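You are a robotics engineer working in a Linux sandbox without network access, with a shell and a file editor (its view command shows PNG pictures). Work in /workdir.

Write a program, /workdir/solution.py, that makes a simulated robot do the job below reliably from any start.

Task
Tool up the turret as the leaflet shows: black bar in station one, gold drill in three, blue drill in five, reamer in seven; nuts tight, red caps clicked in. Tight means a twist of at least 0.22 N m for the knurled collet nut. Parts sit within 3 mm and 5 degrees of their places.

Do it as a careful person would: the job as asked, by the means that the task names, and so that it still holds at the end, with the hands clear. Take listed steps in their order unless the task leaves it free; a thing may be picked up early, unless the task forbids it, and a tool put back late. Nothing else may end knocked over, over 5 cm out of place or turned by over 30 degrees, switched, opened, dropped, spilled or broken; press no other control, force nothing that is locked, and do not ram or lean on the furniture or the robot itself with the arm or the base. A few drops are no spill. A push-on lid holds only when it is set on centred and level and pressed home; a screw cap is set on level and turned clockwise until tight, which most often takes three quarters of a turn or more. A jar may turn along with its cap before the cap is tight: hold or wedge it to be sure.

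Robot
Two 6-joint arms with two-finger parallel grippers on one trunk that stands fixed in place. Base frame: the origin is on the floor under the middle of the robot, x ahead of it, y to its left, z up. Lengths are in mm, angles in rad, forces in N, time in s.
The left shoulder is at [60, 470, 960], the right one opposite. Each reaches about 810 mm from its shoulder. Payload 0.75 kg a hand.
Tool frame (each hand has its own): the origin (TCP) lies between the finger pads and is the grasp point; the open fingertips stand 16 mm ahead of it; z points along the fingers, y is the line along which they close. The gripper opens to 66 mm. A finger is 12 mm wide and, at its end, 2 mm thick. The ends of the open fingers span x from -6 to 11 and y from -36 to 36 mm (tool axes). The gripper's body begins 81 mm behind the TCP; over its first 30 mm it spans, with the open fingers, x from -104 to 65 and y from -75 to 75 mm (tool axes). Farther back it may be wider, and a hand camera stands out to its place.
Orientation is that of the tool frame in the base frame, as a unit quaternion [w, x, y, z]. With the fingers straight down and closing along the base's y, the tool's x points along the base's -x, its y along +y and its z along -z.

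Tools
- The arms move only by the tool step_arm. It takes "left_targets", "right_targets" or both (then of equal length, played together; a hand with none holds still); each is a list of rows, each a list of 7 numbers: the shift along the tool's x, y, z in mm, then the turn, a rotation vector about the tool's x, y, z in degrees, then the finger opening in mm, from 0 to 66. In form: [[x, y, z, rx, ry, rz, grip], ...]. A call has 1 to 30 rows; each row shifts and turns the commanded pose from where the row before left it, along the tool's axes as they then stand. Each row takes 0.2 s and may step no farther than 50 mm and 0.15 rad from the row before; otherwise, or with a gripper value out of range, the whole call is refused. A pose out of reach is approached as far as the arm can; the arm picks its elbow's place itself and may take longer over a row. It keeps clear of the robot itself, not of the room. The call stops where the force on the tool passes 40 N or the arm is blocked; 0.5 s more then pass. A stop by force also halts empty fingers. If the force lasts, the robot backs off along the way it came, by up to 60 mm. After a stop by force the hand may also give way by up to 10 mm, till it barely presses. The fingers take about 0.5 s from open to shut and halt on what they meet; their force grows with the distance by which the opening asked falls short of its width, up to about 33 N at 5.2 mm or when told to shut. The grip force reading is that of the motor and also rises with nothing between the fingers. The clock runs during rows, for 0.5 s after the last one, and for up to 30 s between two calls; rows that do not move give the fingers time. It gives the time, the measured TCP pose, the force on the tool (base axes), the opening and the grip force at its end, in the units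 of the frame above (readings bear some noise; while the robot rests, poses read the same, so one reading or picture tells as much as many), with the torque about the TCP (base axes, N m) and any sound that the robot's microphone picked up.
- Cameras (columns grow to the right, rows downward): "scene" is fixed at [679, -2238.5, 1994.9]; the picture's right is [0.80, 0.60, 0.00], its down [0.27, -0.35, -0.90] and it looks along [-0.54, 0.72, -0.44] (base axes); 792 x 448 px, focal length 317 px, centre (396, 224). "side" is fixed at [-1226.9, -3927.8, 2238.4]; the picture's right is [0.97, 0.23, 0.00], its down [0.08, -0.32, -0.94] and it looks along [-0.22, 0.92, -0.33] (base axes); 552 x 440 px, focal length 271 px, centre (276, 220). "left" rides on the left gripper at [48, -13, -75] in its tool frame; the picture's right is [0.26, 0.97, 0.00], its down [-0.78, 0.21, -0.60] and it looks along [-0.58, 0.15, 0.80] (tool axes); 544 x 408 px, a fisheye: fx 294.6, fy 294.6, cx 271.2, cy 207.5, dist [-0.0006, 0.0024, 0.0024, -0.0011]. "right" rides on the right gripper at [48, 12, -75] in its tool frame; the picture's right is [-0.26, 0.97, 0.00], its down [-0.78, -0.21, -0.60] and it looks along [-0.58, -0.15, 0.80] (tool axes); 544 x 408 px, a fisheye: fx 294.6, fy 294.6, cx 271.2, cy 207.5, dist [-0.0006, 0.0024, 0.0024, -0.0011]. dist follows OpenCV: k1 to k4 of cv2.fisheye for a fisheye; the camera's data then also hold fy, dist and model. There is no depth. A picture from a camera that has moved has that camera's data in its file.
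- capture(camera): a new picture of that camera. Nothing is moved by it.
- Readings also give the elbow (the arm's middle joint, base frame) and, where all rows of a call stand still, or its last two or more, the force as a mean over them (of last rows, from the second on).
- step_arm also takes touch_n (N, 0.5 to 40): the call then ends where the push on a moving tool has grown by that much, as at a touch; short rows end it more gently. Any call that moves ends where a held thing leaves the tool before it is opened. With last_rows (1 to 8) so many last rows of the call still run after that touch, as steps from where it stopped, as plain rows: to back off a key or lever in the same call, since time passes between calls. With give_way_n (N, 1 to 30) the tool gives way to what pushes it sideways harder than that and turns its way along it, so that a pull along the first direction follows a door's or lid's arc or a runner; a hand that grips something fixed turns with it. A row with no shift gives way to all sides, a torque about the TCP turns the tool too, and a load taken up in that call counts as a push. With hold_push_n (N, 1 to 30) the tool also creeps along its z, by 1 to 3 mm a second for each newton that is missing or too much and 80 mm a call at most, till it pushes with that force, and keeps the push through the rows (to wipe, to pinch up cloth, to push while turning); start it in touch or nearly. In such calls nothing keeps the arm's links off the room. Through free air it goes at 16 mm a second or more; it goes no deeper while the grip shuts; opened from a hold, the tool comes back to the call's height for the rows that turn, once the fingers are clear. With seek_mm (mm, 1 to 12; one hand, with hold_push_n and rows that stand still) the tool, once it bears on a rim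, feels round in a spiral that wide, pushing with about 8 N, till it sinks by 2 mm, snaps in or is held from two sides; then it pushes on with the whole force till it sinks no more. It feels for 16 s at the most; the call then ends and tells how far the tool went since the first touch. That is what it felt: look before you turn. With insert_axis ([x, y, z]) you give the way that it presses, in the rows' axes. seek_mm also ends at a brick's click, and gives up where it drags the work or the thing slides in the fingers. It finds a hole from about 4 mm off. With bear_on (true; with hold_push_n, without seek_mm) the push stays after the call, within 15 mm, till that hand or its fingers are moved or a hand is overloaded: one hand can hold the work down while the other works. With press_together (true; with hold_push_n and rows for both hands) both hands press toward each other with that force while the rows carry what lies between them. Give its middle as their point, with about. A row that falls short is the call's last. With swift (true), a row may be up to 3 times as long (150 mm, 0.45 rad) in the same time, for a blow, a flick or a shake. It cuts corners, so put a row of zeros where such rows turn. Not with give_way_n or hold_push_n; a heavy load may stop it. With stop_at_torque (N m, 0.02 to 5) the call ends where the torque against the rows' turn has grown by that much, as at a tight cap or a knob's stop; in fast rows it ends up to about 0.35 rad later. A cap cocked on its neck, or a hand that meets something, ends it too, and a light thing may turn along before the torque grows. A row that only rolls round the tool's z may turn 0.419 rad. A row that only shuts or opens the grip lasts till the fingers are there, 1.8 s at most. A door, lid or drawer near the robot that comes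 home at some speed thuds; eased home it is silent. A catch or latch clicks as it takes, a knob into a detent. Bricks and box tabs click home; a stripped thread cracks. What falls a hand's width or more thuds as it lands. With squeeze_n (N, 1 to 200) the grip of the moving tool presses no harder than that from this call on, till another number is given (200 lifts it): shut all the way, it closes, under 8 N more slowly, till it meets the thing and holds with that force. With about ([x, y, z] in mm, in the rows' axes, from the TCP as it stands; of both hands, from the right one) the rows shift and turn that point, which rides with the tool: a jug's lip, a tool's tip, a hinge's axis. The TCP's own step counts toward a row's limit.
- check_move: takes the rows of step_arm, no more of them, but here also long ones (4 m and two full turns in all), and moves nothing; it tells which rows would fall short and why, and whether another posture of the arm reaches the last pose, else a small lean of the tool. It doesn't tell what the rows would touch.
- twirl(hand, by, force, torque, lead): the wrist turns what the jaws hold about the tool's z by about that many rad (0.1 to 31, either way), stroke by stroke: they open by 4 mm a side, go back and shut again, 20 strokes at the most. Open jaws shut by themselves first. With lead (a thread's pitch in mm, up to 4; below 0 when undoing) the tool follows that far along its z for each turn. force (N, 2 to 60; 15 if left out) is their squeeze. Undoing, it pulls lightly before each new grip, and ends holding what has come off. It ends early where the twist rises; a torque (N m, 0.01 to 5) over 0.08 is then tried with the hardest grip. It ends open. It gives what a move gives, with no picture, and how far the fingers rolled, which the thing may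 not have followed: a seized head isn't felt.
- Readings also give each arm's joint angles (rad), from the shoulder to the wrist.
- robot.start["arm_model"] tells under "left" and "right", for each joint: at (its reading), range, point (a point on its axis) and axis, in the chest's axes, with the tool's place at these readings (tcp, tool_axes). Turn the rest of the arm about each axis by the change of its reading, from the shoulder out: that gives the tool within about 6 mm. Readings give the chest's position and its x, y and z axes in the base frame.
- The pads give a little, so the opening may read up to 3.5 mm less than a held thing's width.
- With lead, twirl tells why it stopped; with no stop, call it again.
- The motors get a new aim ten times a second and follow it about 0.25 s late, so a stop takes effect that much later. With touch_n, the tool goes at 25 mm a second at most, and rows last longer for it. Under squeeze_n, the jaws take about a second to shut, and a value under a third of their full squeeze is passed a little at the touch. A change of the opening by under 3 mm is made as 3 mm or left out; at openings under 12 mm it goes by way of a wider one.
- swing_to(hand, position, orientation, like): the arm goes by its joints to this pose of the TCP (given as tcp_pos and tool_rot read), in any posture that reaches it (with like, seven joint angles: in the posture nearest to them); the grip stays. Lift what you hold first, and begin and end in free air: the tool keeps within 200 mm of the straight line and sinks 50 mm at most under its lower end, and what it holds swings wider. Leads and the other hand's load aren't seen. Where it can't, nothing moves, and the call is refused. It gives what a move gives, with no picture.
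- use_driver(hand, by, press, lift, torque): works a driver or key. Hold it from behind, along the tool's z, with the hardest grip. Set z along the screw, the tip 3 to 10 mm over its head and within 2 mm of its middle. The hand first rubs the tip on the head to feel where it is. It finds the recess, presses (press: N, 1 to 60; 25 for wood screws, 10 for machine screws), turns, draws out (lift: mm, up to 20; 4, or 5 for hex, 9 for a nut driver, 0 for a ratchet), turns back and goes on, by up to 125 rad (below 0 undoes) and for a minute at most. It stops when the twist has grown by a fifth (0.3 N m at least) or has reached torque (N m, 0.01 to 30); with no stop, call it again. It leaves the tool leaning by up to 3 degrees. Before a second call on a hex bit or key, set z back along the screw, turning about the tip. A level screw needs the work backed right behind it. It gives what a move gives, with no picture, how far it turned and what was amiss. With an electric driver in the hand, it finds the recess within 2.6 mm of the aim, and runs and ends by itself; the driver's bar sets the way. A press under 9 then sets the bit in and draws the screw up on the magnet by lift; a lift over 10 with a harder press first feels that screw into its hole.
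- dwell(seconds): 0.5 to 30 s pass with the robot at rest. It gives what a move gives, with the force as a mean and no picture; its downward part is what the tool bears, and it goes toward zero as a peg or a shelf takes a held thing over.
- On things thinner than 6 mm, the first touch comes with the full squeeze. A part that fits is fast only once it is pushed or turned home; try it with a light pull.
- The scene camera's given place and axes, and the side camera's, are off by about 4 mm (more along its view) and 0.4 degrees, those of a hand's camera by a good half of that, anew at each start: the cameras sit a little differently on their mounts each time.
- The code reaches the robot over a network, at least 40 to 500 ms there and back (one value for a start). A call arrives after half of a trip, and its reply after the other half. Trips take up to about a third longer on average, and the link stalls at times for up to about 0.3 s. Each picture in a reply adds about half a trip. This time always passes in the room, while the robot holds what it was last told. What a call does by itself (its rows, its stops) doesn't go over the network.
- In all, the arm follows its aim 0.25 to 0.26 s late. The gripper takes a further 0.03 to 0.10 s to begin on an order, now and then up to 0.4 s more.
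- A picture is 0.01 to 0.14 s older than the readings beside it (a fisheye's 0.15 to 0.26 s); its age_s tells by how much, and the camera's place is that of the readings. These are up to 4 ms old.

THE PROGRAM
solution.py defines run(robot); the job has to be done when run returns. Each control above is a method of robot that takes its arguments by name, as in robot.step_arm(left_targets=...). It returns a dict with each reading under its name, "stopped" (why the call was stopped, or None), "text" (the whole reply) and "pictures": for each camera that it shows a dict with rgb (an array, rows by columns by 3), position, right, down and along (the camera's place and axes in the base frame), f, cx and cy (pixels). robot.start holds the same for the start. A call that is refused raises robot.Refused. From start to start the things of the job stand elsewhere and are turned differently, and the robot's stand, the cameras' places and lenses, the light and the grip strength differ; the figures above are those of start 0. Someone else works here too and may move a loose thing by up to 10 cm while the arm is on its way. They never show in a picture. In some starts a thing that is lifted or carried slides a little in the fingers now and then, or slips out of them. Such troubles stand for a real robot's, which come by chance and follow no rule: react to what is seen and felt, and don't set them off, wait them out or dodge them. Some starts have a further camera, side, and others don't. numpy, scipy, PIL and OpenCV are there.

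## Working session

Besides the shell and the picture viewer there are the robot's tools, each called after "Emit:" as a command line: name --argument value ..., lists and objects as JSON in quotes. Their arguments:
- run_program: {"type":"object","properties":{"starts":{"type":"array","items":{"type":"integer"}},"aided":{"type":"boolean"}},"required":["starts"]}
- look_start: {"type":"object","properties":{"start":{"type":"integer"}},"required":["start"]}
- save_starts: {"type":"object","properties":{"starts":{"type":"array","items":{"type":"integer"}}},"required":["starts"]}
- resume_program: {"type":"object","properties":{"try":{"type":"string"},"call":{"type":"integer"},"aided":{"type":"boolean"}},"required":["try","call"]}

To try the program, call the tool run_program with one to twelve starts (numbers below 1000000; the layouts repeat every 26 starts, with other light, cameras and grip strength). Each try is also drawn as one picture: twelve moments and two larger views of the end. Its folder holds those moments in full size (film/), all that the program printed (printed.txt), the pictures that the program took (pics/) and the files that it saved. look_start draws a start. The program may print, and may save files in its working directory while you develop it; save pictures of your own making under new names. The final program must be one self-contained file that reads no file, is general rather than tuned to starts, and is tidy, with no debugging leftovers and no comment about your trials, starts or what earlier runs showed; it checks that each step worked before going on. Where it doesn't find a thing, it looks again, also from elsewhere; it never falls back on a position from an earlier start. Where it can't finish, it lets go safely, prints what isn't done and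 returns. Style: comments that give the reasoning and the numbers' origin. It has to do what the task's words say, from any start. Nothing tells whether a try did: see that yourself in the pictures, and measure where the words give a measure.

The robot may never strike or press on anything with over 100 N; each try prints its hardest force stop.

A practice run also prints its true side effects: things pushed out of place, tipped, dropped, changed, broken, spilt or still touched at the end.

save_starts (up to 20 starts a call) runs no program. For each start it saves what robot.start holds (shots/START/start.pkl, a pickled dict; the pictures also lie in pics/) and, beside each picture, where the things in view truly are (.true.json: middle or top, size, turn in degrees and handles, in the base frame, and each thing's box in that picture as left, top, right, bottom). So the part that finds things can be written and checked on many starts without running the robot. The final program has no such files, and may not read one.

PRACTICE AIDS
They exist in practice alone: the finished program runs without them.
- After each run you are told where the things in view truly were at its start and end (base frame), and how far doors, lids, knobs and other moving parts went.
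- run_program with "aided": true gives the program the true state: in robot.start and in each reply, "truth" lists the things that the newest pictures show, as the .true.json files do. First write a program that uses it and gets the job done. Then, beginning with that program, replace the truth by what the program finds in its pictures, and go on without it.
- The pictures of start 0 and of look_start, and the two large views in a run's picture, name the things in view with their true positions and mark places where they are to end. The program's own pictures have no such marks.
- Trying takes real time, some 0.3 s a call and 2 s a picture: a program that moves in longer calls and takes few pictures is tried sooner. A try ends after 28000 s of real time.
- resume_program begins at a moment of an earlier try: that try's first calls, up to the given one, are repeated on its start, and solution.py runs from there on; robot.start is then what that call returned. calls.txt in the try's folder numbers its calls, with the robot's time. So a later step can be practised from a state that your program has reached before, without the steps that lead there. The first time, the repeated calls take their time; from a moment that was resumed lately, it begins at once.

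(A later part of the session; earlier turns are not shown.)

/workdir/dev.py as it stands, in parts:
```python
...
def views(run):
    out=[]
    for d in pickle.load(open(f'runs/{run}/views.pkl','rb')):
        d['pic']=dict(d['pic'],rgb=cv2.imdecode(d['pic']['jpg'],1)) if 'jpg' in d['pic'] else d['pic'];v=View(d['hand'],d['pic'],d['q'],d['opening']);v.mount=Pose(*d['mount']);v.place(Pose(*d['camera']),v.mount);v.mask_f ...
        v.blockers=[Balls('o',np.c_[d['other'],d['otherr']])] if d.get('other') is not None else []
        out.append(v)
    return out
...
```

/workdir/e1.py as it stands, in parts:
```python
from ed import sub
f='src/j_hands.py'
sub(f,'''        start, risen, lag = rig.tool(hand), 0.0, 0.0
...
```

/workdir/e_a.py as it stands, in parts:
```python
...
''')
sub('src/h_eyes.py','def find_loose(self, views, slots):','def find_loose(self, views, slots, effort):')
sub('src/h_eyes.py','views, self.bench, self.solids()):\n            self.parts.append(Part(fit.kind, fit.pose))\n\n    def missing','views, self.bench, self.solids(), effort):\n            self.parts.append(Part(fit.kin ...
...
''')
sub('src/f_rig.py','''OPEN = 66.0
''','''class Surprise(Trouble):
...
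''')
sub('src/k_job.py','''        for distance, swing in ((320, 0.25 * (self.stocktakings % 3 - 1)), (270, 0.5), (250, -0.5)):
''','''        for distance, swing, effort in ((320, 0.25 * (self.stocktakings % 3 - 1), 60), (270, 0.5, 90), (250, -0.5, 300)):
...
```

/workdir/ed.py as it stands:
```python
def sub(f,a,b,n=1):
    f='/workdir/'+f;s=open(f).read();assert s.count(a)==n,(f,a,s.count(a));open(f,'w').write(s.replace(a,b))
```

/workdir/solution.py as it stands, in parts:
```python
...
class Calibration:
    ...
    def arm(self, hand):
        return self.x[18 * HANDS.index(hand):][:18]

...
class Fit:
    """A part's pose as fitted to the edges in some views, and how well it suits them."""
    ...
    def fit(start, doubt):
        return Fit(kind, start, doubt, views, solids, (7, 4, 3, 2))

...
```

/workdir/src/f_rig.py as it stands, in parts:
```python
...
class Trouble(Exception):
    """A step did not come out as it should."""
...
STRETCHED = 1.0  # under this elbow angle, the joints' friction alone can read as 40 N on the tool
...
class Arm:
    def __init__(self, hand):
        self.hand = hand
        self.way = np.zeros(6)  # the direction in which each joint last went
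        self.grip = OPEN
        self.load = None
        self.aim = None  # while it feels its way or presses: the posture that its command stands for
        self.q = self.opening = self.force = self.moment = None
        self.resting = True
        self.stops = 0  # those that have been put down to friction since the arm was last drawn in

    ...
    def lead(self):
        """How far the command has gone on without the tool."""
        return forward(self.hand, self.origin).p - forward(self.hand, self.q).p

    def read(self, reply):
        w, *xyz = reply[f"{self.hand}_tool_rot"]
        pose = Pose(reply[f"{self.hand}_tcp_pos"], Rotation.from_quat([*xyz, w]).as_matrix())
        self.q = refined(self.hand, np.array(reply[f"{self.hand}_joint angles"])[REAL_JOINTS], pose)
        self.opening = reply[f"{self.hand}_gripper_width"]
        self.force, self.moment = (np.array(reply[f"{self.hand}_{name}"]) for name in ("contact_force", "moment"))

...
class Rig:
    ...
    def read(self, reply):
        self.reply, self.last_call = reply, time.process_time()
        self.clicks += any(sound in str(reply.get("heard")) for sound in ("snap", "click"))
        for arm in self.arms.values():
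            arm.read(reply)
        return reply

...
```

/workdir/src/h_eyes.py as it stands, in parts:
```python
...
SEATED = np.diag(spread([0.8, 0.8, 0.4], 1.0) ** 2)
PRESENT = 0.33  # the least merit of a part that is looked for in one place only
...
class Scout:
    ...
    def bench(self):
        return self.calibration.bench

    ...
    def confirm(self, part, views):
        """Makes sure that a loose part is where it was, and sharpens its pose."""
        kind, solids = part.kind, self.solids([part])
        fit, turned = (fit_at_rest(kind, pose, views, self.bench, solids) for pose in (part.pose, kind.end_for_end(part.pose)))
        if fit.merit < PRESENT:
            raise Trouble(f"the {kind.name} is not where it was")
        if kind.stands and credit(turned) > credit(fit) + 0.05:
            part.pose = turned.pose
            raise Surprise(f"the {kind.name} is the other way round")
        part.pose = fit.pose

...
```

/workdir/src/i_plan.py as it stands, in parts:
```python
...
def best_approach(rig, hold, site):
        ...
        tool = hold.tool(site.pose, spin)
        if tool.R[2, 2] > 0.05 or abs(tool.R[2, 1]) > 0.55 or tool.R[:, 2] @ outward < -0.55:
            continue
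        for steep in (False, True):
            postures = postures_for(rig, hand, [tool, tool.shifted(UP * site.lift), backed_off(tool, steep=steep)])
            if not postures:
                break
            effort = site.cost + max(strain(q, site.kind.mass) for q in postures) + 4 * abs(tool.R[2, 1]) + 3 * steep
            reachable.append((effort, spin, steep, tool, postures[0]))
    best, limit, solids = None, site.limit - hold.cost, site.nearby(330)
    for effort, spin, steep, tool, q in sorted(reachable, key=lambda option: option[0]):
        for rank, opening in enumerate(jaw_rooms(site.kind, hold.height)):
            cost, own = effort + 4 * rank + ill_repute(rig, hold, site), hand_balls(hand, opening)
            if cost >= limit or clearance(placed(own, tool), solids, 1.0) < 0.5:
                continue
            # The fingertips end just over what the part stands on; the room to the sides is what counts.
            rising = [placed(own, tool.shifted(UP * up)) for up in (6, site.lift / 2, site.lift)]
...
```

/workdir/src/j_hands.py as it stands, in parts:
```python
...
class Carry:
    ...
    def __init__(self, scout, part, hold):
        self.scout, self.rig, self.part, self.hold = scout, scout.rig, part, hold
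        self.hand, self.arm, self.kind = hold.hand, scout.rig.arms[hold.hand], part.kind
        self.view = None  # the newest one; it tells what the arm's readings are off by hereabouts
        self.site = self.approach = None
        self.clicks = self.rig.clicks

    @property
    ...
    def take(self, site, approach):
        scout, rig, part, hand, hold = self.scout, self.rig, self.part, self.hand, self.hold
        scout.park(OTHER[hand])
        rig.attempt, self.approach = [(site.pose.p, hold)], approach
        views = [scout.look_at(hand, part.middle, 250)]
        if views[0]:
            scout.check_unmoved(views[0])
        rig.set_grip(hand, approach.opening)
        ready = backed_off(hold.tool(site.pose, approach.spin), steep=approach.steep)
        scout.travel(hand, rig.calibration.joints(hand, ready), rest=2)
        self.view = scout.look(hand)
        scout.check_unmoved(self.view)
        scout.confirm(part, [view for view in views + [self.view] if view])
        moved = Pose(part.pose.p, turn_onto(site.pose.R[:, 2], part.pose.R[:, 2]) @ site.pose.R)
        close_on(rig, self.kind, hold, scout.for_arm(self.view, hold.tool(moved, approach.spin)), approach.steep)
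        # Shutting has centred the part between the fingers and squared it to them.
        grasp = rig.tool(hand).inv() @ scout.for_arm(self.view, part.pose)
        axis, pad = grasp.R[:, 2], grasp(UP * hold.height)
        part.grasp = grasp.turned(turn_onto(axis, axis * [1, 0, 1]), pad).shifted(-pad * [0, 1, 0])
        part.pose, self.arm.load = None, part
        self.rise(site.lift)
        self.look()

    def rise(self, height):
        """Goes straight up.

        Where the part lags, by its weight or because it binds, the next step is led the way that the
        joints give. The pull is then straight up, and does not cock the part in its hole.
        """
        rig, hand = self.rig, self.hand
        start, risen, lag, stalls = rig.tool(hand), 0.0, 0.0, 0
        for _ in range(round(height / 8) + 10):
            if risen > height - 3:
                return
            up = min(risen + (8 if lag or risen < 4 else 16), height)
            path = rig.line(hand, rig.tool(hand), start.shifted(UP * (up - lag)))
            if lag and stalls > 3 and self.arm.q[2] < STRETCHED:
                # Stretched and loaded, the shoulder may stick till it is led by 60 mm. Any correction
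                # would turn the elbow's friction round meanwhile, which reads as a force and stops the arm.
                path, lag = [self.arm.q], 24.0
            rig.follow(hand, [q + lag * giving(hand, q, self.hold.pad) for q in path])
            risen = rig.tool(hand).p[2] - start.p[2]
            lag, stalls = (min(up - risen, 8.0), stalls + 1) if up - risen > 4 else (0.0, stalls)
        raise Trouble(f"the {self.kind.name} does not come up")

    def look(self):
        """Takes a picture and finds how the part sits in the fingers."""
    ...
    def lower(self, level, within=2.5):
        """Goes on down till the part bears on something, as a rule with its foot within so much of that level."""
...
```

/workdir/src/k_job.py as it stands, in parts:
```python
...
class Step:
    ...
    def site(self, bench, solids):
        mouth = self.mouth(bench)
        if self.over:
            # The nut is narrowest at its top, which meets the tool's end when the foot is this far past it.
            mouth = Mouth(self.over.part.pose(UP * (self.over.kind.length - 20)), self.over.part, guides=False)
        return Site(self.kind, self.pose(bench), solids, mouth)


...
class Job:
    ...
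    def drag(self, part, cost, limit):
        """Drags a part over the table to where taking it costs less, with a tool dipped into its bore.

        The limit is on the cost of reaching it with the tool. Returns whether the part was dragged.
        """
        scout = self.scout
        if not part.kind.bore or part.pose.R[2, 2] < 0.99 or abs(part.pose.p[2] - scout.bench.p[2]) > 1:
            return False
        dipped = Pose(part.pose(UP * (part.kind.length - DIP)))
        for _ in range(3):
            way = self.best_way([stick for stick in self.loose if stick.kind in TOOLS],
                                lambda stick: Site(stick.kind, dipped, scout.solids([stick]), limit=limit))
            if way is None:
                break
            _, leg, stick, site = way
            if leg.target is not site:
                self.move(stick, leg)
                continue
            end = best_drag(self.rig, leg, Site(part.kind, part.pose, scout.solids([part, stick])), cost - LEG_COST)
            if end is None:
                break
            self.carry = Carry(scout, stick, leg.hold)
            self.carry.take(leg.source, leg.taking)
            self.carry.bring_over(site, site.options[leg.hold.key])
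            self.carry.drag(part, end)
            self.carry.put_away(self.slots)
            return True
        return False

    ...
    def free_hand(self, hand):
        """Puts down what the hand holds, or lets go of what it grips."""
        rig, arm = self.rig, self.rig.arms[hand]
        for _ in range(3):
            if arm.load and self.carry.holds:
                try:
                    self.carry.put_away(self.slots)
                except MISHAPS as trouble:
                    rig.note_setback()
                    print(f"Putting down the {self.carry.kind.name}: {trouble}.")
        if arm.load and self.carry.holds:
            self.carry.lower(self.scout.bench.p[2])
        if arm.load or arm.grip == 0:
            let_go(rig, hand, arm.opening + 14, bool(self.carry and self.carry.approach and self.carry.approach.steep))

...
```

```bash
cd /workdir; cat > e2.py <<'E'
from ed import sub
sub('src/h_eyes.py','''        if fit.merit < PRESENT:
            raise Trouble(f"the {kind.name} is not where it was")
''','''        # It may have been moved after the first view, so the last one also has to show it by itself.
        newest = Fit(kind, fit.pose, SEATED, views[-1:], solids)
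        if fit.merit < PRESENT or (newest.count > 60 and newest.agrees < 0.24):
            raise Trouble(f"the {kind.name} is not where it was")
''')
f='src/j_hands.py'
sub(f,'''        self.site = self.approach = None
''','''        self.site = self.approach = None
        self.lifted = False
''')
sub(f,'''        self.rise(site.lift)
        self.look()
''','''        self.rise(site.lift)
        self.lifted = True
        self.look()
''')
sub(f,'''                # Stretched and loaded, the shoulder may stick till it is led by 60 mm. Any correction
                # would turn the elbow's friction round meanwhile, which reads as a force and stops the arm.
''','''                # A stretched, loaded shoulder sticks hard and takes a long lead. A correction would
                # turn the elbow's friction round meanwhile, which reads as a force and stops the arm.
''')
sub('src/f_rig.py','''        self.stops = 0  # those''','''        self.weak = False  # whether it has failed to lift a part from far out
        self.stops = 0  # those''')
sub('src/i_plan.py','''            reachable.append((effort,''','''            effort += 90 * rig.arms[hand].weak * site.kind.mass * max(0.0, 1.3 - postures[0][2])
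            reachable.append((effort,''')
sub('src/k_job.py','''        for _ in range(3):
            if arm.load and self.carry.holds:
''','''        for _ in range(3):
            if arm.load and self.carry.holds and self.carry.lifted:
''')
sub('src/k_job.py','''        if arm.load and self.carry.holds:
            self.carry.lower(self.scout.bench.p[2])
''','''        if arm.load and self.carry.holds:
            # A part that has not come up is still over its place, and is best left there for another way.
            arm.weak |= not self.carry.lifted and arm.q[2] < STRETCHED
            self.carry.lower(self.scout.bench.p[2])
''')
E
python3 e2.py; python3 build.py state.py xlog.py ex14.py; python3 -c "import ast;ast.parse(open('solution.py').read())"; cat state.py
```

```text
def P2(p): return None if p is None else (p.p,p.R)
def P1(p): return None if p is None else Pose(*p)
def get_state(job):
    sc=job.scout;c=sc.calibration
    return dict(x=c.x,guess=c.guess,doubt=c.doubt,bench=P2(c.bench),sight=[(h,q,P2(s),i) for h,q,s,i in c.sightings],ms=[(h,P2(m),i) for h,m,i in c.mount_sightings],
      parts=[(p.kind.name,P2(p.pose),P2(p.grasp),job.steps.index(p.step) if p.step else None) for p in sc.parts],leaflet=P2(sc.leaflet),wood=sc.wood,done=[s.done for s in job.steps],
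      setbacks=[(p,h.hand,h.lean,h.height) for p,h in sc.rig.setbacks],
      arms={h:(a.way,a.grip,sc.parts.index(a.load) if a.load else None) for h,a in sc.rig.arms.items()})
def set_state(job,st):
    sc=job.scout;c=sc.calibration
    c.x,c.guess,c.doubt=st['x'],st['guess'],st['doubt'];c.sightings=[(h,q,P1(s),i) for h,q,s,i in st['sight']];c.mount_sightings=[(h,P1(m),i) for h,m,i in st['ms']]
    c.bench=P1(st['bench']);c.update();sc.parts=[]
    K={k.name:k for k in KIT}
    for n,p,g,k in st['parts']:
        part=Part(K[n],P1(p));part.grasp=P1(g);sc.parts.append(part)
        if k is not None: job.steps[k].accept(part)
    for s,d in zip(job.steps,st['done']): s.done=s.clicked=d
    sc.calibrated=True;sc.leaflet=P1(st['leaflet']);sc.wood=st['wood'];sc.rig.setbacks=[(p,Hold(*h)) for p,*h in st.get('setbacks',[])]
    for h,(w,g,l) in st['arms'].items():
        a=sc.rig.arms[h];a.way,a.grip,a.load=w,g,None if l is None else sc.parts[l]
```

Emit:
run_program --starts '[225,237,238,239,240,241,242,243,244,245,246,251]' --aided true

```text
start 225: the program ran to its end; ended at 2334 s after 1538 calls; force stops 10, the hardest at 40 N; side effects: none; picture: runs/066_start225/film.png
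truly, at the start (base frame, mm): boring holder middle [488.0, 285.0, 775.0], turned -13.0 degrees; reducing sleeve middle [314.0, -380.0, 759.0], turned 8.0 degrees; boring holder middle [580.0, 270.0, 775.0], turned -96.0 degrees; collet holder middle [633.0, 83.0, 778.0], turned -175.0 degrees; spring collet middle [447.0, -540.0, 759.0], turned -136.0 degrees; collet holder middle [630.0, 9.0, 778.0], turned 158.0 degrees; spring collet middle [406.0, -193.0, 759.0], turned 41.0 degrees; twist drill middle [555.0, -273.0, 801.0], turned -90.0 degrees; boring bar middle [555.0, -327.0, 794.0], turned -90.0 degrees; reamer middle [555.0, -382.0, 796.0], turned -90.0 degrees; knurled collet nut middle [346.0, 32.0, 753.0], turned 115.0 degrees; knurled collet nut middle [368.0, 174.0, 753.0], turned -113.0 degrees; blanking cap middle [705.0, -450.0, 754.0], turned 172.0 degrees; blanking cap middle [344.0, -219.0, 754.0], turned -74.0 degrees; blanking cap middle [604.0, -448.0, 754.0], turned -36.0 degrees; blanking cap middle [319.0, -432.0, 754.0], turned 107.0 degrees
truly, at the end (base frame, mm): boring holder middle [578.0, -80.0, 801.0], turned 123.0 degrees; reducing sleeve middle [578.0, -80.0, 827.0], turned 151.0 degrees; boring holder middle [412.0, -80.0, 801.0], turned -61.0 degrees; reducing sleeve middle [412.0, -80.0, 827.0], turned -21.0 degrees; collet holder middle [495.0, 3.0, 804.0], turned 113.0 degrees; spring collet middle [494.0, 3.0, 835.0], turned -9.0 degrees; collet holder middle [495.0, -163.0, 804.0], turned 2.0 degrees; twist drill middle [495.0, -163.0, 872.0], turned -13.0 degrees; boring bar middle [412.0, -79.0, 855.0], turned -31.0 degrees; reamer middle [494.0, 3.0, 867.0], turned 164.0 degrees; short spot drill middle [578.0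, -79.0, 846.0], turned -152.0 degrees; knurled collet nut middle [495.0, -163.0, 845.0], turned 126.0 degrees; knurled collet nut middle [495.0, 3.0, 845.0], turned -44.0 degrees; blanking cap middle [554.0, -21.0, 802.0], turned -134.0 degrees; blanking cap middle [436.0, -139.0, 802.0], turned -51.0 degrees; blanking cap middle [436.0, -21.0, 802.0], turned 12.0 degrees
At the collet holder of station 3: the collet holder does not come up.
The turret is tooled up.

start 237: the program ran to its end; ended at 2605 s after 1718 calls; force stops 4, the hardest at 40 N; side effects: none; picture: runs/066_start237/film.png
truly, at the start (base frame, mm): boring holder middle [440.0, 299.0, 775.0], turned 180.0 degrees; reducing sleeve middle [735.0, -190.0, 759.0], turned -180.0 degrees; boring holder middle [378.0, 109.0, 775.0], turned 173.0 degrees; reducing sleeve middle [482.0, -414.0, 759.0], turned -146.0 degrees; collet holder middle [363.0, 344.0, 778.0], turned -130.0 degrees; spring collet middle [755.0, -350.0, 759.0], turned 109.0 degrees; collet holder middle [660.0, 129.0, 778.0], turned -146.0 degrees; spring collet middle [628.0, -424.0, 759.0], turned -170.0 degrees; twist drill middle [605.0, -173.0, 801.0], turned -90.0 degrees; boring bar middle [605.0, -227.0, 794.0], turned -90.0 degrees; reamer middle [605.0, -282.0, 796.0], turned -90.0 degrees; short spot drill middle [605.0, -338.0, 785.0], turned -90.0 degrees; knurled collet nut middle [564.0, 439.0, 753.0], turned 29.0 degrees; knurled collet nut middle [453.0, 175.0, 753.0], turned 19.0 degrees; blanking cap middle [392.0, -34.0, 754.0], turned -164.0 degrees; blanking cap middle [383.0, -262.0, 754.0], turned -64.0 degrees
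truly, at the end (base frame, mm): boring holder middle [628.0, 20.0, 801.0], turned -95.0 degrees; reducing sleeve middle [462.0, 20.0, 827.0], turned 136.0 degrees; boring holder middle [462.0, 20.0, 801.0], turned 165.0 degrees; reducing sleeve middle [628.0, 21.0, 827.0], turned -47.0 degrees; collet holder middle [545.0, 103.0, 804.0], turned -79.0 degrees; collet holder middle [545.0, -63.0, 804.0], turned 119.0 degrees; twist drill middle [545.0, -63.0, 872.0], turned -157.0 degrees; boring bar middle [462.0, 20.0, 855.0], turned -34.0 degrees; reamer middle [545.0, 103.0, 867.0], turned -90.0 degrees; short spot drill middle [628.0, 21.0, 846.0], turned 102.0 degrees; knurled collet nut middle [545.0, -63.0, 845.0], turned -114.0 degrees; knurled collet nut middle [545.0, 103.0, 845.0], turned 5.0 degrees; blanking cap middle [604.0, 79.0, 802.0], turned 176.0 degrees; blanking cap middle [486.0, -39.0, 802.0], turned 150.0 degrees; blanking cap middle [604.0, -39.0, 802.0], turned 140.0 degrees; blanking cap middle [486.0, 79.0, 802.0], turned 90.0 degrees
At the boring holder of station 5: the boring holder has slipped in the fingers.
Putting down the boring holder: the left arm was stopped in row 5 (left hand): the force on the tool passed its limit at 40 N (the readings are from after the stop); the commanded pose is now the measured one.
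Putting down the boring holder: the left arm was stopped in row 1 (left hand): the force on the tool passed its limit at 40 N (the readings are from after the stop); the commanded pose is now the measured one.
The turret is tooled up.

start 238: the program ran to its end; ended at 2025 s after 1187 calls; force stops 1, the hardest at 40 N; side effects: none; picture: runs/066_start238/film.png
truly, at the start (base frame, mm): boring holder middle [519.0, 326.0, 775.0], turned -127.0 degrees; reducing sleeve middle [297.0, -73.0, 759.0], turned 6.0 degrees; boring holder middle [591.0, 107.0, 775.0], turned 169.0 degrees; reducing sleeve middle [617.0, -398.0, 759.0], turned -12.0 degrees; collet holder middle [578.0, 27.0, 778.0], turned 60.0 degrees; spring collet middle [462.0, -215.0, 759.0], turned -105.0 degrees; collet holder middle [353.0, 299.0, 762.0], turned -151.0 degrees; spring collet middle [460.0, -407.0, 759.0], turned 136.0 degrees; twist drill middle [505.0, -273.0, 801.0], turned -90.0 degrees; boring bar middle [505.0, -327.0, 794.0], turned -90.0 degrees; reamer middle [505.0, -382.0, 796.0], turned -90.0 degrees; knurled collet nut middle [318.0, 198.0, 753.0], turned -4.0 degrees; knurled collet nut middle [282.0, 104.0, 753.0], turned -147.0 degrees; blanking cap middle [398.0, -564.0, 754.0], turned -117.0 degrees; blanking cap middle [292.0, -197.0, 754.0], turned 19.0 degrees; blanking cap middle [578.0, -246.0, 754.0], turned -41.0 degrees
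truly, at the end (base frame, mm): boring holder middle [362.0, -80.0, 801.0], turned 70.0 degrees; reducing sleeve middle [529.0, -80.0, 827.0], turned 81.0 degrees; boring holder middle [528.0, -80.0, 801.0], turned -38.0 degrees; reducing sleeve middle [362.0, -81.0, 827.0], turned 37.0 degrees; collet holder middle [445.0, 3.0, 804.0], turned -179.0 degrees; collet holder middle [445.0, -163.0, 804.0], turned 32.0 degrees; spring collet middle [445.0, 4.0, 835.0], turned -34.0 degrees; twist drill middle [445.0, -164.0, 872.0], turned 156.0 degrees; boring bar middle [362.0, -81.0, 855.0], turned -76.0 degrees; reamer middle [445.0, 4.0, 867.0], turned -79.0 degrees; short spot drill middle [529.0, -80.0, 846.0], turned 159.0 degrees; knurled collet nut middle [445.0, -163.0, 845.0], turned -114.0 degrees; knurled collet nut middle [445.0, 3.0, 845.0], turned -174.0 degrees; blanking cap middle [386.0, -139.0, 802.0], turned -56.0 degrees; blanking cap middle [504.0, -139.0, 802.0], turned -45.0 degrees; blanking cap middle [386.0, -21.0, 802.0], turned 16.0 degrees
The turret is tooled up.

start 239: the program ran to its end; ended at 2219 s after 1398 calls; force stops 0; side effects: none; picture: runs/066_start239/film.png
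truly, at the start (base frame, mm): boring holder middle [723.0, 285.0, 775.0], turned -117.0 degrees; reducing sleeve middle [335.0, 65.0, 759.0], turned -153.0 degrees; boring holder middle [372.0, 406.0, 775.0], turned 56.0 degrees; reducing sleeve middle [624.0, -130.0, 759.0], turned -112.0 degrees; collet holder middle [545.0, 376.0, 778.0], turned -31.0 degrees; spring collet middle [510.0, -208.0, 759.0], turned 59.0 degrees; collet holder middle [572.0, 159.0, 778.0], turned 113.0 degrees; spring collet middle [745.0, -263.0, 759.0], turned 124.0 degrees; twist drill middle [555.0, -173.0, 801.0], turned -90.0 degrees; reamer middle [555.0, -282.0, 796.0], turned -90.0 degrees; short spot drill middle [555.0, -338.0, 785.0], turned -90.0 degrees; knurled collet nut middle [375.0, 148.0, 753.0], turned 26.0 degrees; knurled collet nut middle [343.0, 287.0, 753.0], turned 116.0 degrees; blanking cap middle [333.0, -434.0, 754.0], turned 115.0 degrees; blanking cap middle [349.0, -105.0, 754.0], turned 37.0 degrees
truly, at the end (base frame, mm): boring holder middle [412.0, 20.0, 801.0], turned -110.0 degrees; reducing sleeve middle [578.0, 20.0, 827.0], turned 132.0 degrees; boring holder middle [578.0, 20.0, 801.0], turned 175.0 degrees; reducing sleeve middle [412.0, 20.0, 827.0], turned -105.0 degrees; collet holder middle [495.0, -63.0, 804.0], turned -7.0 degrees; spring collet middle [494.0, 103.0, 835.0], turned 32.0 degrees; collet holder middle [495.0, 103.0, 804.0], turned -16.0 degrees; twist drill middle [495.0, -63.0, 872.0], turned 99.0 degrees; boring bar middle [412.0, 20.0, 855.0], turned -141.0 degrees; reamer middle [494.0, 103.0, 867.0], turned 132.0 degrees; short spot drill middle [578.0, 21.0, 846.0], turned -162.0 degrees; knurled collet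 nut middle [495.0, -63.0, 845.0], turned -124.0 degrees; knurled collet nut middle [495.0, 103.0, 845.0], turned 136.0 degrees; blanking cap middle [554.0, 79.0, 802.0], turned 148.0 degrees; blanking cap middle [554.0, -39.0, 802.0], turned 27.0 degrees; blanking cap middle [436.0, -39.0, 802.0], turned -63.0 degrees
At the boring holder of station 1: a boring holder has been moved.
The turret is tooled up.

start 240: the program ran to its end; ended at 1901 s after 1199 calls; force stops 0; side effects: none; picture: runs/066_start240/film.png
truly, at the start (base frame, mm): boring holder middle [291.0, 261.0, 775.0], turned 113.0 degrees; reducing sleeve middle [273.0, -190.0, 759.0], turned 75.0 degrees; boring holder middle [343.0, 166.0, 775.0], turned 94.0 degrees; reducing sleeve middle [352.0, -450.0, 759.0], turned -95.0 degrees; collet holder middle [536.0, 404.0, 778.0], turned -179.0 degrees; spring collet middle [458.0, -328.0, 759.0], turned 72.0 degrees; collet holder middle [417.0, 419.0, 763.0], turned -1.0 degrees; spring collet middle [627.0, -242.0, 759.0], turned -47.0 degrees; twist drill middle [505.0, -173.0, 801.0], turned -90.0 degrees; boring bar middle [505.0, -227.0, 794.0], turned -90.0 degrees; reamer middle [505.0, -282.0, 796.0], turned -90.0 degrees; short spot drill middle [505.0, -338.0, 785.0], turned -90.0 degrees; knurled collet nut middle [289.0, -22.0, 753.0], turned -151.0 degrees; knurled collet nut middle [359.0, 285.0, 753.0], turned 2.0 degrees; blanking cap middle [287.0, -102.0, 754.0], turned 98.0 degrees; blanking cap middle [445.0, -119.0, 754.0], turned -99.0 degrees
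truly, at the end (base frame, mm): boring holder middle [362.0, 20.0, 801.0], turned -32.0 degrees; reducing sleeve middle [528.0, 20.0, 827.0], turned -65.0 degrees; boring holder middle [528.0, 20.0, 801.0], turned -30.0 degrees; reducing sleeve middle [363.0, 20.0, 827.0], turned 55.0 degrees; collet holder middle [445.0, 103.0, 804.0], turned -11.0 degrees; collet holder middle [445.0, -63.0, 804.0], turned -55.0 degrees; spring collet middle [446.0, 103.0, 835.0], turned -92.0 degrees; twist drill middle [444.0, -62.0, 872.0], turned -16.0 degrees; boring bar middle [363.0, 20.0, 855.0], turned 159.0 degrees; reamer middle [445.0, 103.0, 867.0], turned -154.0 degrees; short spot drill middle [528.0, 21.0, 846.0], turned 166.0 degrees; knurled collet nut middle [445.0, -63.0, 845.0], turned -25.0 degrees; knurled collet nut middle [445.0, 103.0, 845.0], turned 106.0 degrees; blanking cap middle [386.0, -39.0, 802.0], turned 103.0 degrees; blanking cap middle [386.0, 79.0, 802.0], turned -126.0 degrees; blanking cap middle [504.0, 79.0, 802.0], turned -67.0 degrees
The turret is tooled up.

start 241: the program ran to its end; ended at 2723 s after 1763 calls; force stops 0; side effects: none; picture: runs/066_start241/film.png
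truly, at the start (base frame, mm): boring holder middle [342.0, 84.0, 775.0], turned 162.0 degrees; reducing sleeve middle [302.0, -143.0, 759.0], turned -104.0 degrees; boring holder middle [692.0, 343.0, 775.0], turned 180.0 degrees; reducing sleeve middle [647.0, 17.0, 759.0], turned -7.0 degrees; collet holder middle [346.0, 359.0, 778.0], turned -98.0 degrees; spring collet middle [632.0, -104.0, 759.0], turned -152.0 degrees; collet holder middle [608.0, 209.0, 778.0], turned 82.0 degrees; spring collet middle [300.0, -50.0, 759.0], turned -80.0 degrees; twist drill middle [555.0, -122.0, 801.0], turned -90.0 degrees; boring bar middle [555.0, -177.0, 794.0], turned -90.0 degrees; reamer middle [555.0, -232.0, 796.0], turned -90.0 degrees; short spot drill middle [555.0, -287.0, 785.0], turned -90.0 degrees; knurled collet nut middle [388.0, 423.0, 753.0], turned -4.0 degrees; knurled collet nut middle [341.0, 191.0, 753.0], turned 173.0 degrees; blanking cap middle [628.0, -226.0, 754.0], turned 75.0 degrees; blanking cap middle [357.0, 7.0, 754.0], turned 108.0 degrees
truly, at the end (base frame, mm): boring holder middle [412.0, 70.0, 801.0], turned -180.0 degrees; reducing sleeve middle [578.0, 69.0, 827.0], turned -82.0 degrees; boring holder middle [578.0, 70.0, 801.0], turned 159.0 degrees; reducing sleeve middle [412.0, 69.0, 827.0], turned 56.0 degrees; collet holder middle [495.0, -13.0, 804.0], turned -87.0 degrees; collet holder middle [495.0, 153.0, 804.0], turned 27.0 degrees; spring collet middle [495.0, 153.0, 835.0], turned -93.0 degrees; twist drill middle [494.0, -13.0, 872.0], turned 128.0 degrees; boring bar middle [412.0, 69.0, 855.0], turned -90.0 degrees; reamer middle [495.0, 153.0, 867.0], turned -35.0 degrees; short spot drill middle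 [578.0, 69.0, 846.0], turned -179.0 degrees; knurled collet nut middle [495.0, 153.0, 845.0], turned 146.0 degrees; knurled collet nut middle [495.0, -13.0, 845.0], turned 77.0 degrees; blanking cap middle [436.0, 129.0, 802.0], turned 171.0 degrees; blanking cap middle [554.0, 12.0, 802.0], turned 54.0 degrees; blanking cap middle [554.0, 129.0, 802.0], turned 63.0 degrees
At the reamer of station 7: it is not seen in its seat.
The turret is tooled up.

start 242: the program ran to its end; ended at 2005 s after 1315 calls; force stops 0; side effects: none; picture: runs/066_start242/film.png
truly, at the start (base frame, mm): boring holder middle [618.0, 421.0, 775.0], turned -55.0 degrees; reducing sleeve middle [426.0, -24.0, 759.0], turned -73.0 degrees; boring holder middle [586.0, 157.0, 775.0], turned 95.0 degrees; reducing sleeve middle [621.0, 94.0, 759.0], turned -108.0 degrees; collet holder middle [410.0, 468.0, 778.0], turned 118.0 degrees; spring collet middle [602.0, -269.0, 759.0], turned -115.0 degrees; collet holder middle [313.0, 297.0, 778.0], turned 130.0 degrees; spring collet middle [272.0, -213.0, 759.0], turned -70.0 degrees; twist drill middle [505.0, -73.0, 801.0], turned -90.0 degrees; boring bar middle [505.0, -127.0, 794.0], turned -90.0 degrees; reamer middle [505.0, -182.0, 796.0], turned -90.0 degrees; short spot drill middle [505.0, -238.0, 785.0], turned -90.0 degrees; knurled collet nut middle [511.0, 499.0, 753.0], turned -34.0 degrees; knurled collet nut middle [299.0, 380.0, 753.0], turned -53.0 degrees; blanking cap middle [298.0, 93.0, 754.0], turned 161.0 degrees; blanking cap middle [273.0, -9.0, 754.0], turned 179.0 degrees
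truly, at the end (base frame, mm): boring holder middle [528.0, 120.0, 801.0], turned -89.0 degrees; reducing sleeve middle [362.0, 120.0, 827.0], turned -91.0 degrees; boring holder middle [362.0, 120.0, 801.0], turned -119.0 degrees; reducing sleeve middle [528.0, 120.0, 827.0], turned -137.0 degrees; collet holder middle [445.0, 203.0, 804.0], turned -135.0 degrees; collet holder middle [445.0, 37.0, 804.0], turned -174.0 degrees; twist drill middle [445.0, 37.0, 872.0], turned -82.0 degrees; boring bar middle [362.0, 120.0, 855.0], turned -125.0 degrees; reamer middle [444.0, 203.0, 867.0], turned -109.0 degrees; short spot drill middle [528.0, 120.0, 846.0], turned -12.0 degrees; knurled collet nut middle [445.0, 203.0, 845.0], turned 57.0 degrees; knurled collet nut middle [445.0, 37.0, 845.0], turned -31.0 degrees; blanking cap middle [386.0, 179.0, 802.0], turned -59.0 degrees; blanking cap middle [504.0, 61.0, 802.0], turned -90.0 degrees; blanking cap middle [386.0, 61.0, 802.0], turned 51.0 degrees; blanking cap middle [504.0, 179.0, 802.0], turned -83.0 degrees
At the black bar of station 1: it is not seen in its seat.
The turret is tooled up.

start 243: the program ran to its end; ended at 2090 s after 1312 calls; force stops 0; side effects: none; picture: runs/066_start243/film.png
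truly, at the start (base frame, mm): boring holder middle [553.0, 416.0, 775.0], turned -24.0 degrees; boring holder middle [392.0, 181.0, 775.0], turned -90.0 degrees; reducing sleeve middle [717.0, -305.0, 759.0], turned -53.0 degrees; collet holder middle [386.0, 272.0, 778.0], turned 90.0 degrees; spring collet middle [451.0, -414.0, 759.0], turned 55.0 degrees; collet holder middle [584.0, 140.0, 778.0], turned -8.0 degrees; spring collet middle [494.0, -346.0, 759.0], turned -51.0 degrees; twist drill middle [555.0, -172.0, 801.0], turned -90.0 degrees; boring bar middle [555.0, -227.0, 794.0], turned -90.0 degrees; reamer middle [555.0, -282.0, 796.0], turned -90.0 degrees; short spot drill middle [555.0, -337.0, 785.0], turned -90.0 degrees; knurled collet nut middle [330.0, 386.0, 753.0], turned 171.0 degrees; knurled collet nut middle [658.0, 243.0, 753.0], turned 10.0 degrees; blanking cap middle [323.0, -217.0, 754.0], turned 116.0 degrees; blanking cap middle [354.0, -79.0, 754.0], turned -130.0 degrees; blanking cap middle [370.0, -475.0, 754.0], turned 179.0 degrees
truly, at the end (base frame, mm): boring holder middle [412.0, 20.0, 801.0], turned 17.0 degrees; reducing sleeve middle [412.0, 20.0, 827.0], turned -34.0 degrees; boring holder middle [578.0, 20.0, 801.0], turned 44.0 degrees; reducing sleeve middle [578.0, 20.0, 827.0], turned -64.0 degrees; collet holder middle [495.0, 103.0, 804.0], turned -18.0 degrees; collet holder middle [495.0, -63.0, 804.0], turned -22.0 degrees; twist drill middle [495.0, -63.0, 872.0], turned -159.0 degrees; boring bar middle [412.0, 21.0, 855.0], turned -132.0 degrees; reamer middle [495.0, 104.0, 867.0], turned 51.0 degrees; short spot drill middle [578.0, 20.0, 846.0], turned -163.0 degrees; knurled collet nut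 middle [495.0, 103.0, 845.0], turned 25.0 degrees; knurled collet nut middle [495.0, -63.0, 845.0], turned 106.0 degrees; blanking cap middle [554.0, -38.0, 802.0], turned -9.0 degrees; blanking cap middle [436.0, 79.0, 802.0], turned 31.0 degrees; blanking cap middle [436.0, -39.0, 802.0], turned -146.0 degrees; blanking cap middle [554.0, 79.0, 802.0], turned -3.0 degrees
The turret is tooled up.

start 244: the program ran to its end; ended at 2577 s after 1636 calls; force stops 0; side effects: none; picture: runs/066_start244/film.png
truly, at the start (base frame, mm): boring holder middle [478.0, 537.0, 763.0], turned -145.0 degrees; reducing sleeve middle [637.0, 52.0, 759.0], turned -59.0 degrees; boring holder middle [642.0, 184.0, 775.0], turned 87.0 degrees; reducing sleeve middle [744.0, -325.0, 759.0], turned -24.0 degrees; collet holder middle [723.0, 287.0, 778.0], turned -113.0 degrees; spring collet middle [454.0, -115.0, 759.0], turned 116.0 degrees; collet holder middle [539.0, 409.0, 778.0], turned -95.0 degrees; twist drill middle [555.0, -172.0, 801.0], turned -90.0 degrees; knurled collet nut middle [388.0, 299.0, 753.0], turned 67.0 degrees; knurled collet nut middle [725.0, 362.0, 753.0], turned -148.0 degrees; blanking cap middle [348.0, -96.0, 754.0], turned 77.0 degrees; blanking cap middle [406.0, -441.0, 754.0], turned 137.0 degrees
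truly, at the end (base frame, mm): boring holder middle [412.0, 21.0, 801.0], turned -150.0 degrees; reducing sleeve middle [578.0, 20.0, 827.0], turned -11.0 degrees; boring holder middle [578.0, 20.0, 801.0], turned 56.0 degrees; reducing sleeve middle [412.0, 20.0, 827.0], turned -78.0 degrees; collet holder middle [495.0, -63.0, 804.0], turned -102.0 degrees; collet holder middle [495.0, 103.0, 804.0], turned -154.0 degrees; twist drill middle [494.0, -62.0, 872.0], turned -106.0 degrees; boring bar middle [412.0, 20.0, 855.0], turned -141.0 degrees; reamer middle [495.0, 103.0, 867.0], turned 32.0 degrees; short spot drill middle [578.0, 20.0, 846.0], turned -110.0 degrees; knurled collet nut middle [495.0, 103.0, 845.0], turned 106.0 degrees; knurled collet nut middle [495.0, -63.0, 845.0], turned 165.0 degrees; blanking cap middle [436.0, -39.0, 802.0], turned 119.0 degrees; blanking cap middle [436.0, 79.0, 802.0], turned 38.0 degrees; blanking cap middle [554.0, -38.0, 802.0], turned 42.0 degrees; blanking cap middle [554.0, 79.0, 802.0], turned 60.0 degrees
At the red cap of station 8: a red cap has been moved.
Looking round: the left arm has no clear way.
Looking round: the left arm has no clear way.
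Looking round: the left arm has no clear way.
Looking round: the left arm has no clear way.
The turret is tooled up.

start 245: the program ran to its end; ended at 1763 s after 1204 calls; force stops 0; side effects: none; picture: runs/066_start245/film.png
truly, at the start (base frame, mm): boring holder middle [348.0, 386.0, 775.0], turned -138.0 degrees; reducing sleeve middle [574.0, -162.0, 759.0], turned -91.0 degrees; boring holder middle [463.0, 383.0, 775.0], turned 170.0 degrees; reducing sleeve middle [654.0, -368.0, 759.0], turned -54.0 degrees; collet holder middle [626.0, 316.0, 778.0], turned -60.0 degrees; spring collet middle [353.0, -486.0, 759.0], turned -95.0 degrees; collet holder middle [456.0, 163.0, 778.0], turned 170.0 degrees; spring collet middle [466.0, -347.0, 759.0], turned 39.0 degrees; twist drill middle [505.0, -173.0, 801.0], turned -90.0 degrees; boring bar middle [505.0, -227.0, 794.0], turned -90.0 degrees; reamer middle [505.0, -282.0, 796.0], turned -90.0 degrees; short spot drill middle [505.0, -338.0, 785.0], turned -90.0 degrees; knurled collet nut middle [356.0, 214.0, 753.0], turned 145.0 degrees; knurled collet nut middle [274.0, 130.0, 753.0], turned 85.0 degrees; blanking cap middle [580.0, -56.0, 754.0], turned -122.0 degrees; blanking cap middle [290.0, -46.0, 754.0], turned 49.0 degrees
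truly, at the end (base frame, mm): boring holder middle [362.0, 20.0, 801.0], turned -44.0 degrees; reducing sleeve middle [363.0, 20.0, 827.0], turned -44.0 degrees; boring holder middle [528.0, 20.0, 801.0], turned -76.0 degrees; reducing sleeve middle [529.0, 20.0, 827.0], turned -46.0 degrees; collet holder middle [445.0, -63.0, 804.0], turned -111.0 degrees; collet holder middle [445.0, 103.0, 804.0], turned 163.0 degrees; twist drill middle [445.0, -64.0, 872.0], turned -163.0 degrees; boring bar middle [363.0, 20.0, 855.0], turned -158.0 degrees; reamer middle [446.0, 104.0, 867.0], turned -76.0 degrees; short spot drill middle [529.0, 20.0, 846.0], turned 167.0 degrees; knurled collet nut middle [445.0, -63.0, 845.0], turned -55.0 degrees; knurled collet nut middle [445.0, 103.0, 845.0], turned -135.0 degrees; blanking cap middle [386.0, 79.0, 802.0], turned -117.0 degrees; blanking cap middle [386.0, -39.0, 802.0], turned -92.0 degrees; blanking cap middle [504.0, -39.0, 802.0], turned 101.0 degrees; blanking cap middle [504.0, 79.0, 802.0], turned 51.0 degrees
The turret is tooled up.

start 246: the program ran to its end; ended at 1862 s after 1241 calls; force stops 0; side effects: none; picture: runs/066_start246/film.png
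truly, at the start (base frame, mm): boring holder middle [347.0, 65.0, 775.0], turned 32.0 degrees; reducing sleeve middle [334.0, -51.0, 759.0], turned -163.0 degrees; boring holder middle [343.0, 148.0, 775.0], turned -10.0 degrees; reducing sleeve middle [317.0, -231.0, 759.0], turned 132.0 degrees; collet holder middle [682.0, 258.0, 778.0], turned -51.0 degrees; spring collet middle [350.0, -559.0, 759.0], turned 168.0 degrees; collet holder middle [455.0, 61.0, 778.0], turned -121.0 degrees; spring collet middle [601.0, -361.0, 759.0], turned -146.0 degrees; twist drill middle [555.0, -272.0, 801.0], turned -90.0 degrees; boring bar middle [555.0, -327.0, 794.0], turned -90.0 degrees; reamer middle [555.0, -382.0, 796.0], turned -90.0 degrees; knurled collet nut middle [319.0, -154.0, 753.0], turned 156.0 degrees; knurled collet nut middle [404.0, 278.0, 753.0], turned -166.0 degrees; blanking cap middle [460.0, -227.0, 754.0], turned 165.0 degrees; blanking cap middle [644.0, -286.0, 754.0], turned 60.0 degrees; blanking cap middle [511.0, -518.0, 754.0], turned 124.0 degrees
truly, at the end (base frame, mm): boring holder middle [578.0, -80.0, 801.0], turned -19.0 degrees; reducing sleeve middle [412.0, -80.0, 827.0], turned 165.0 degrees; boring holder middle [412.0, -80.0, 801.0], turned 122.0 degrees; reducing sleeve middle [579.0, -79.0, 827.0], turned -10.0 degrees; collet holder middle [495.0, 3.0, 804.0], turned 69.0 degrees; spring collet middle [496.0, 4.0, 835.0], turned -113.0 degrees; collet holder middle [495.0, -163.0, 804.0], turned -19.0 degrees; twist drill middle [496.0, -163.0, 872.0], turned -50.0 degrees; boring bar middle [412.0, -80.0, 855.0], turned -75.0 degrees; reamer middle [496.0, 3.0, 867.0], turned -8.0 degrees; short spot drill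 middle [579.0, -80.0, 846.0], turned -173.0 degrees; knurled collet nut middle [495.0, -163.0, 845.0], turned -54.0 degrees; knurled collet nut middle [495.0, 3.0, 845.0], turned 47.0 degrees; blanking cap middle [554.0, -138.0, 802.0], turned -25.0 degrees; blanking cap middle [554.0, -21.0, 802.0], turned 126.0 degrees; blanking cap middle [436.0, -21.0, 802.0], turned 137.0 degrees
The turret is tooled up.

start 251: the program ran to its end; ended at 2681 s after 1678 calls; force stops 9, the hardest at 40 N; side effects: none; picture: runs/066_start251/film.png
truly, at the start (base frame, mm): boring holder middle [488.0, 285.0, 775.0], turned -13.0 degrees; reducing sleeve middle [314.0, -380.0, 759.0], turned 8.0 degrees; boring holder middle [580.0, 270.0, 775.0], turned -96.0 degrees; collet holder middle [633.0, 83.0, 778.0], turned -175.0 degrees; spring collet middle [447.0, -540.0, 759.0], turned -136.0 degrees; collet holder middle [630.0, 9.0, 778.0], turned 158.0 degrees; spring collet middle [406.0, -193.0, 759.0], turned 41.0 degrees; twist drill middle [555.0, -273.0, 801.0], turned -90.0 degrees; boring bar middle [555.0, -327.0, 794.0], turned -90.0 degrees; reamer middle [555.0, -382.0, 796.0], turned -90.0 degrees; knurled collet nut middle [346.0, 32.0, 753.0], turned 115.0 degrees; knurled collet nut middle [368.0, 174.0, 753.0], turned -113.0 degrees; blanking cap middle [705.0, -450.0, 754.0], turned 172.0 degrees; blanking cap middle [344.0, -219.0, 754.0], turned -74.0 degrees; blanking cap middle [604.0, -448.0, 754.0], turned -36.0 degrees; blanking cap middle [319.0, -432.0, 754.0], turned 107.0 degrees
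truly, at the end (base frame, mm): boring holder middle [578.0, -80.0, 801.0], turned 129.0 degrees; reducing sleeve middle [578.0, -80.0, 827.0], turned 147.0 degrees; boring holder middle [412.0, -80.0, 801.0], turned -53.0 degrees; reducing sleeve middle [411.0, -80.0, 827.0], turned -22.0 degrees; collet holder middle [495.0, 3.0, 804.0], turned -82.0 degrees; collet holder middle [495.0, -163.0, 804.0], turned 7.0 degrees; twist drill middle [496.0, -163.0, 872.0], turned -20.0 degrees; boring bar middle [412.0, -80.0, 855.0], turned -32.0 degrees; reamer middle [494.0, 4.0, 867.0], turned -39.0 degrees; short spot drill middle [578.0, -80.0, 846.0], turned 33.0 degrees; knurled collet nut middle [495.0, -163.0, 845.0], turned 120.0 degrees; knurled collet nut middle [495.0, 3.0, 845.0], turned 107.0 degrees; blanking cap middle [554.0, -21.0, 802.0], turned -135.0 degrees; blanking cap middle [436.0, -139.0, 802.0], turned -49.0 degrees; blanking cap middle [436.0, -21.0, 802.0], turned 10.0 degrees; blanking cap middle [554.0, -139.0, 802.0], turned -125.0 degrees
At the collet holder of station 3: the collet holder does not come up.
The turret is tooled up.
```

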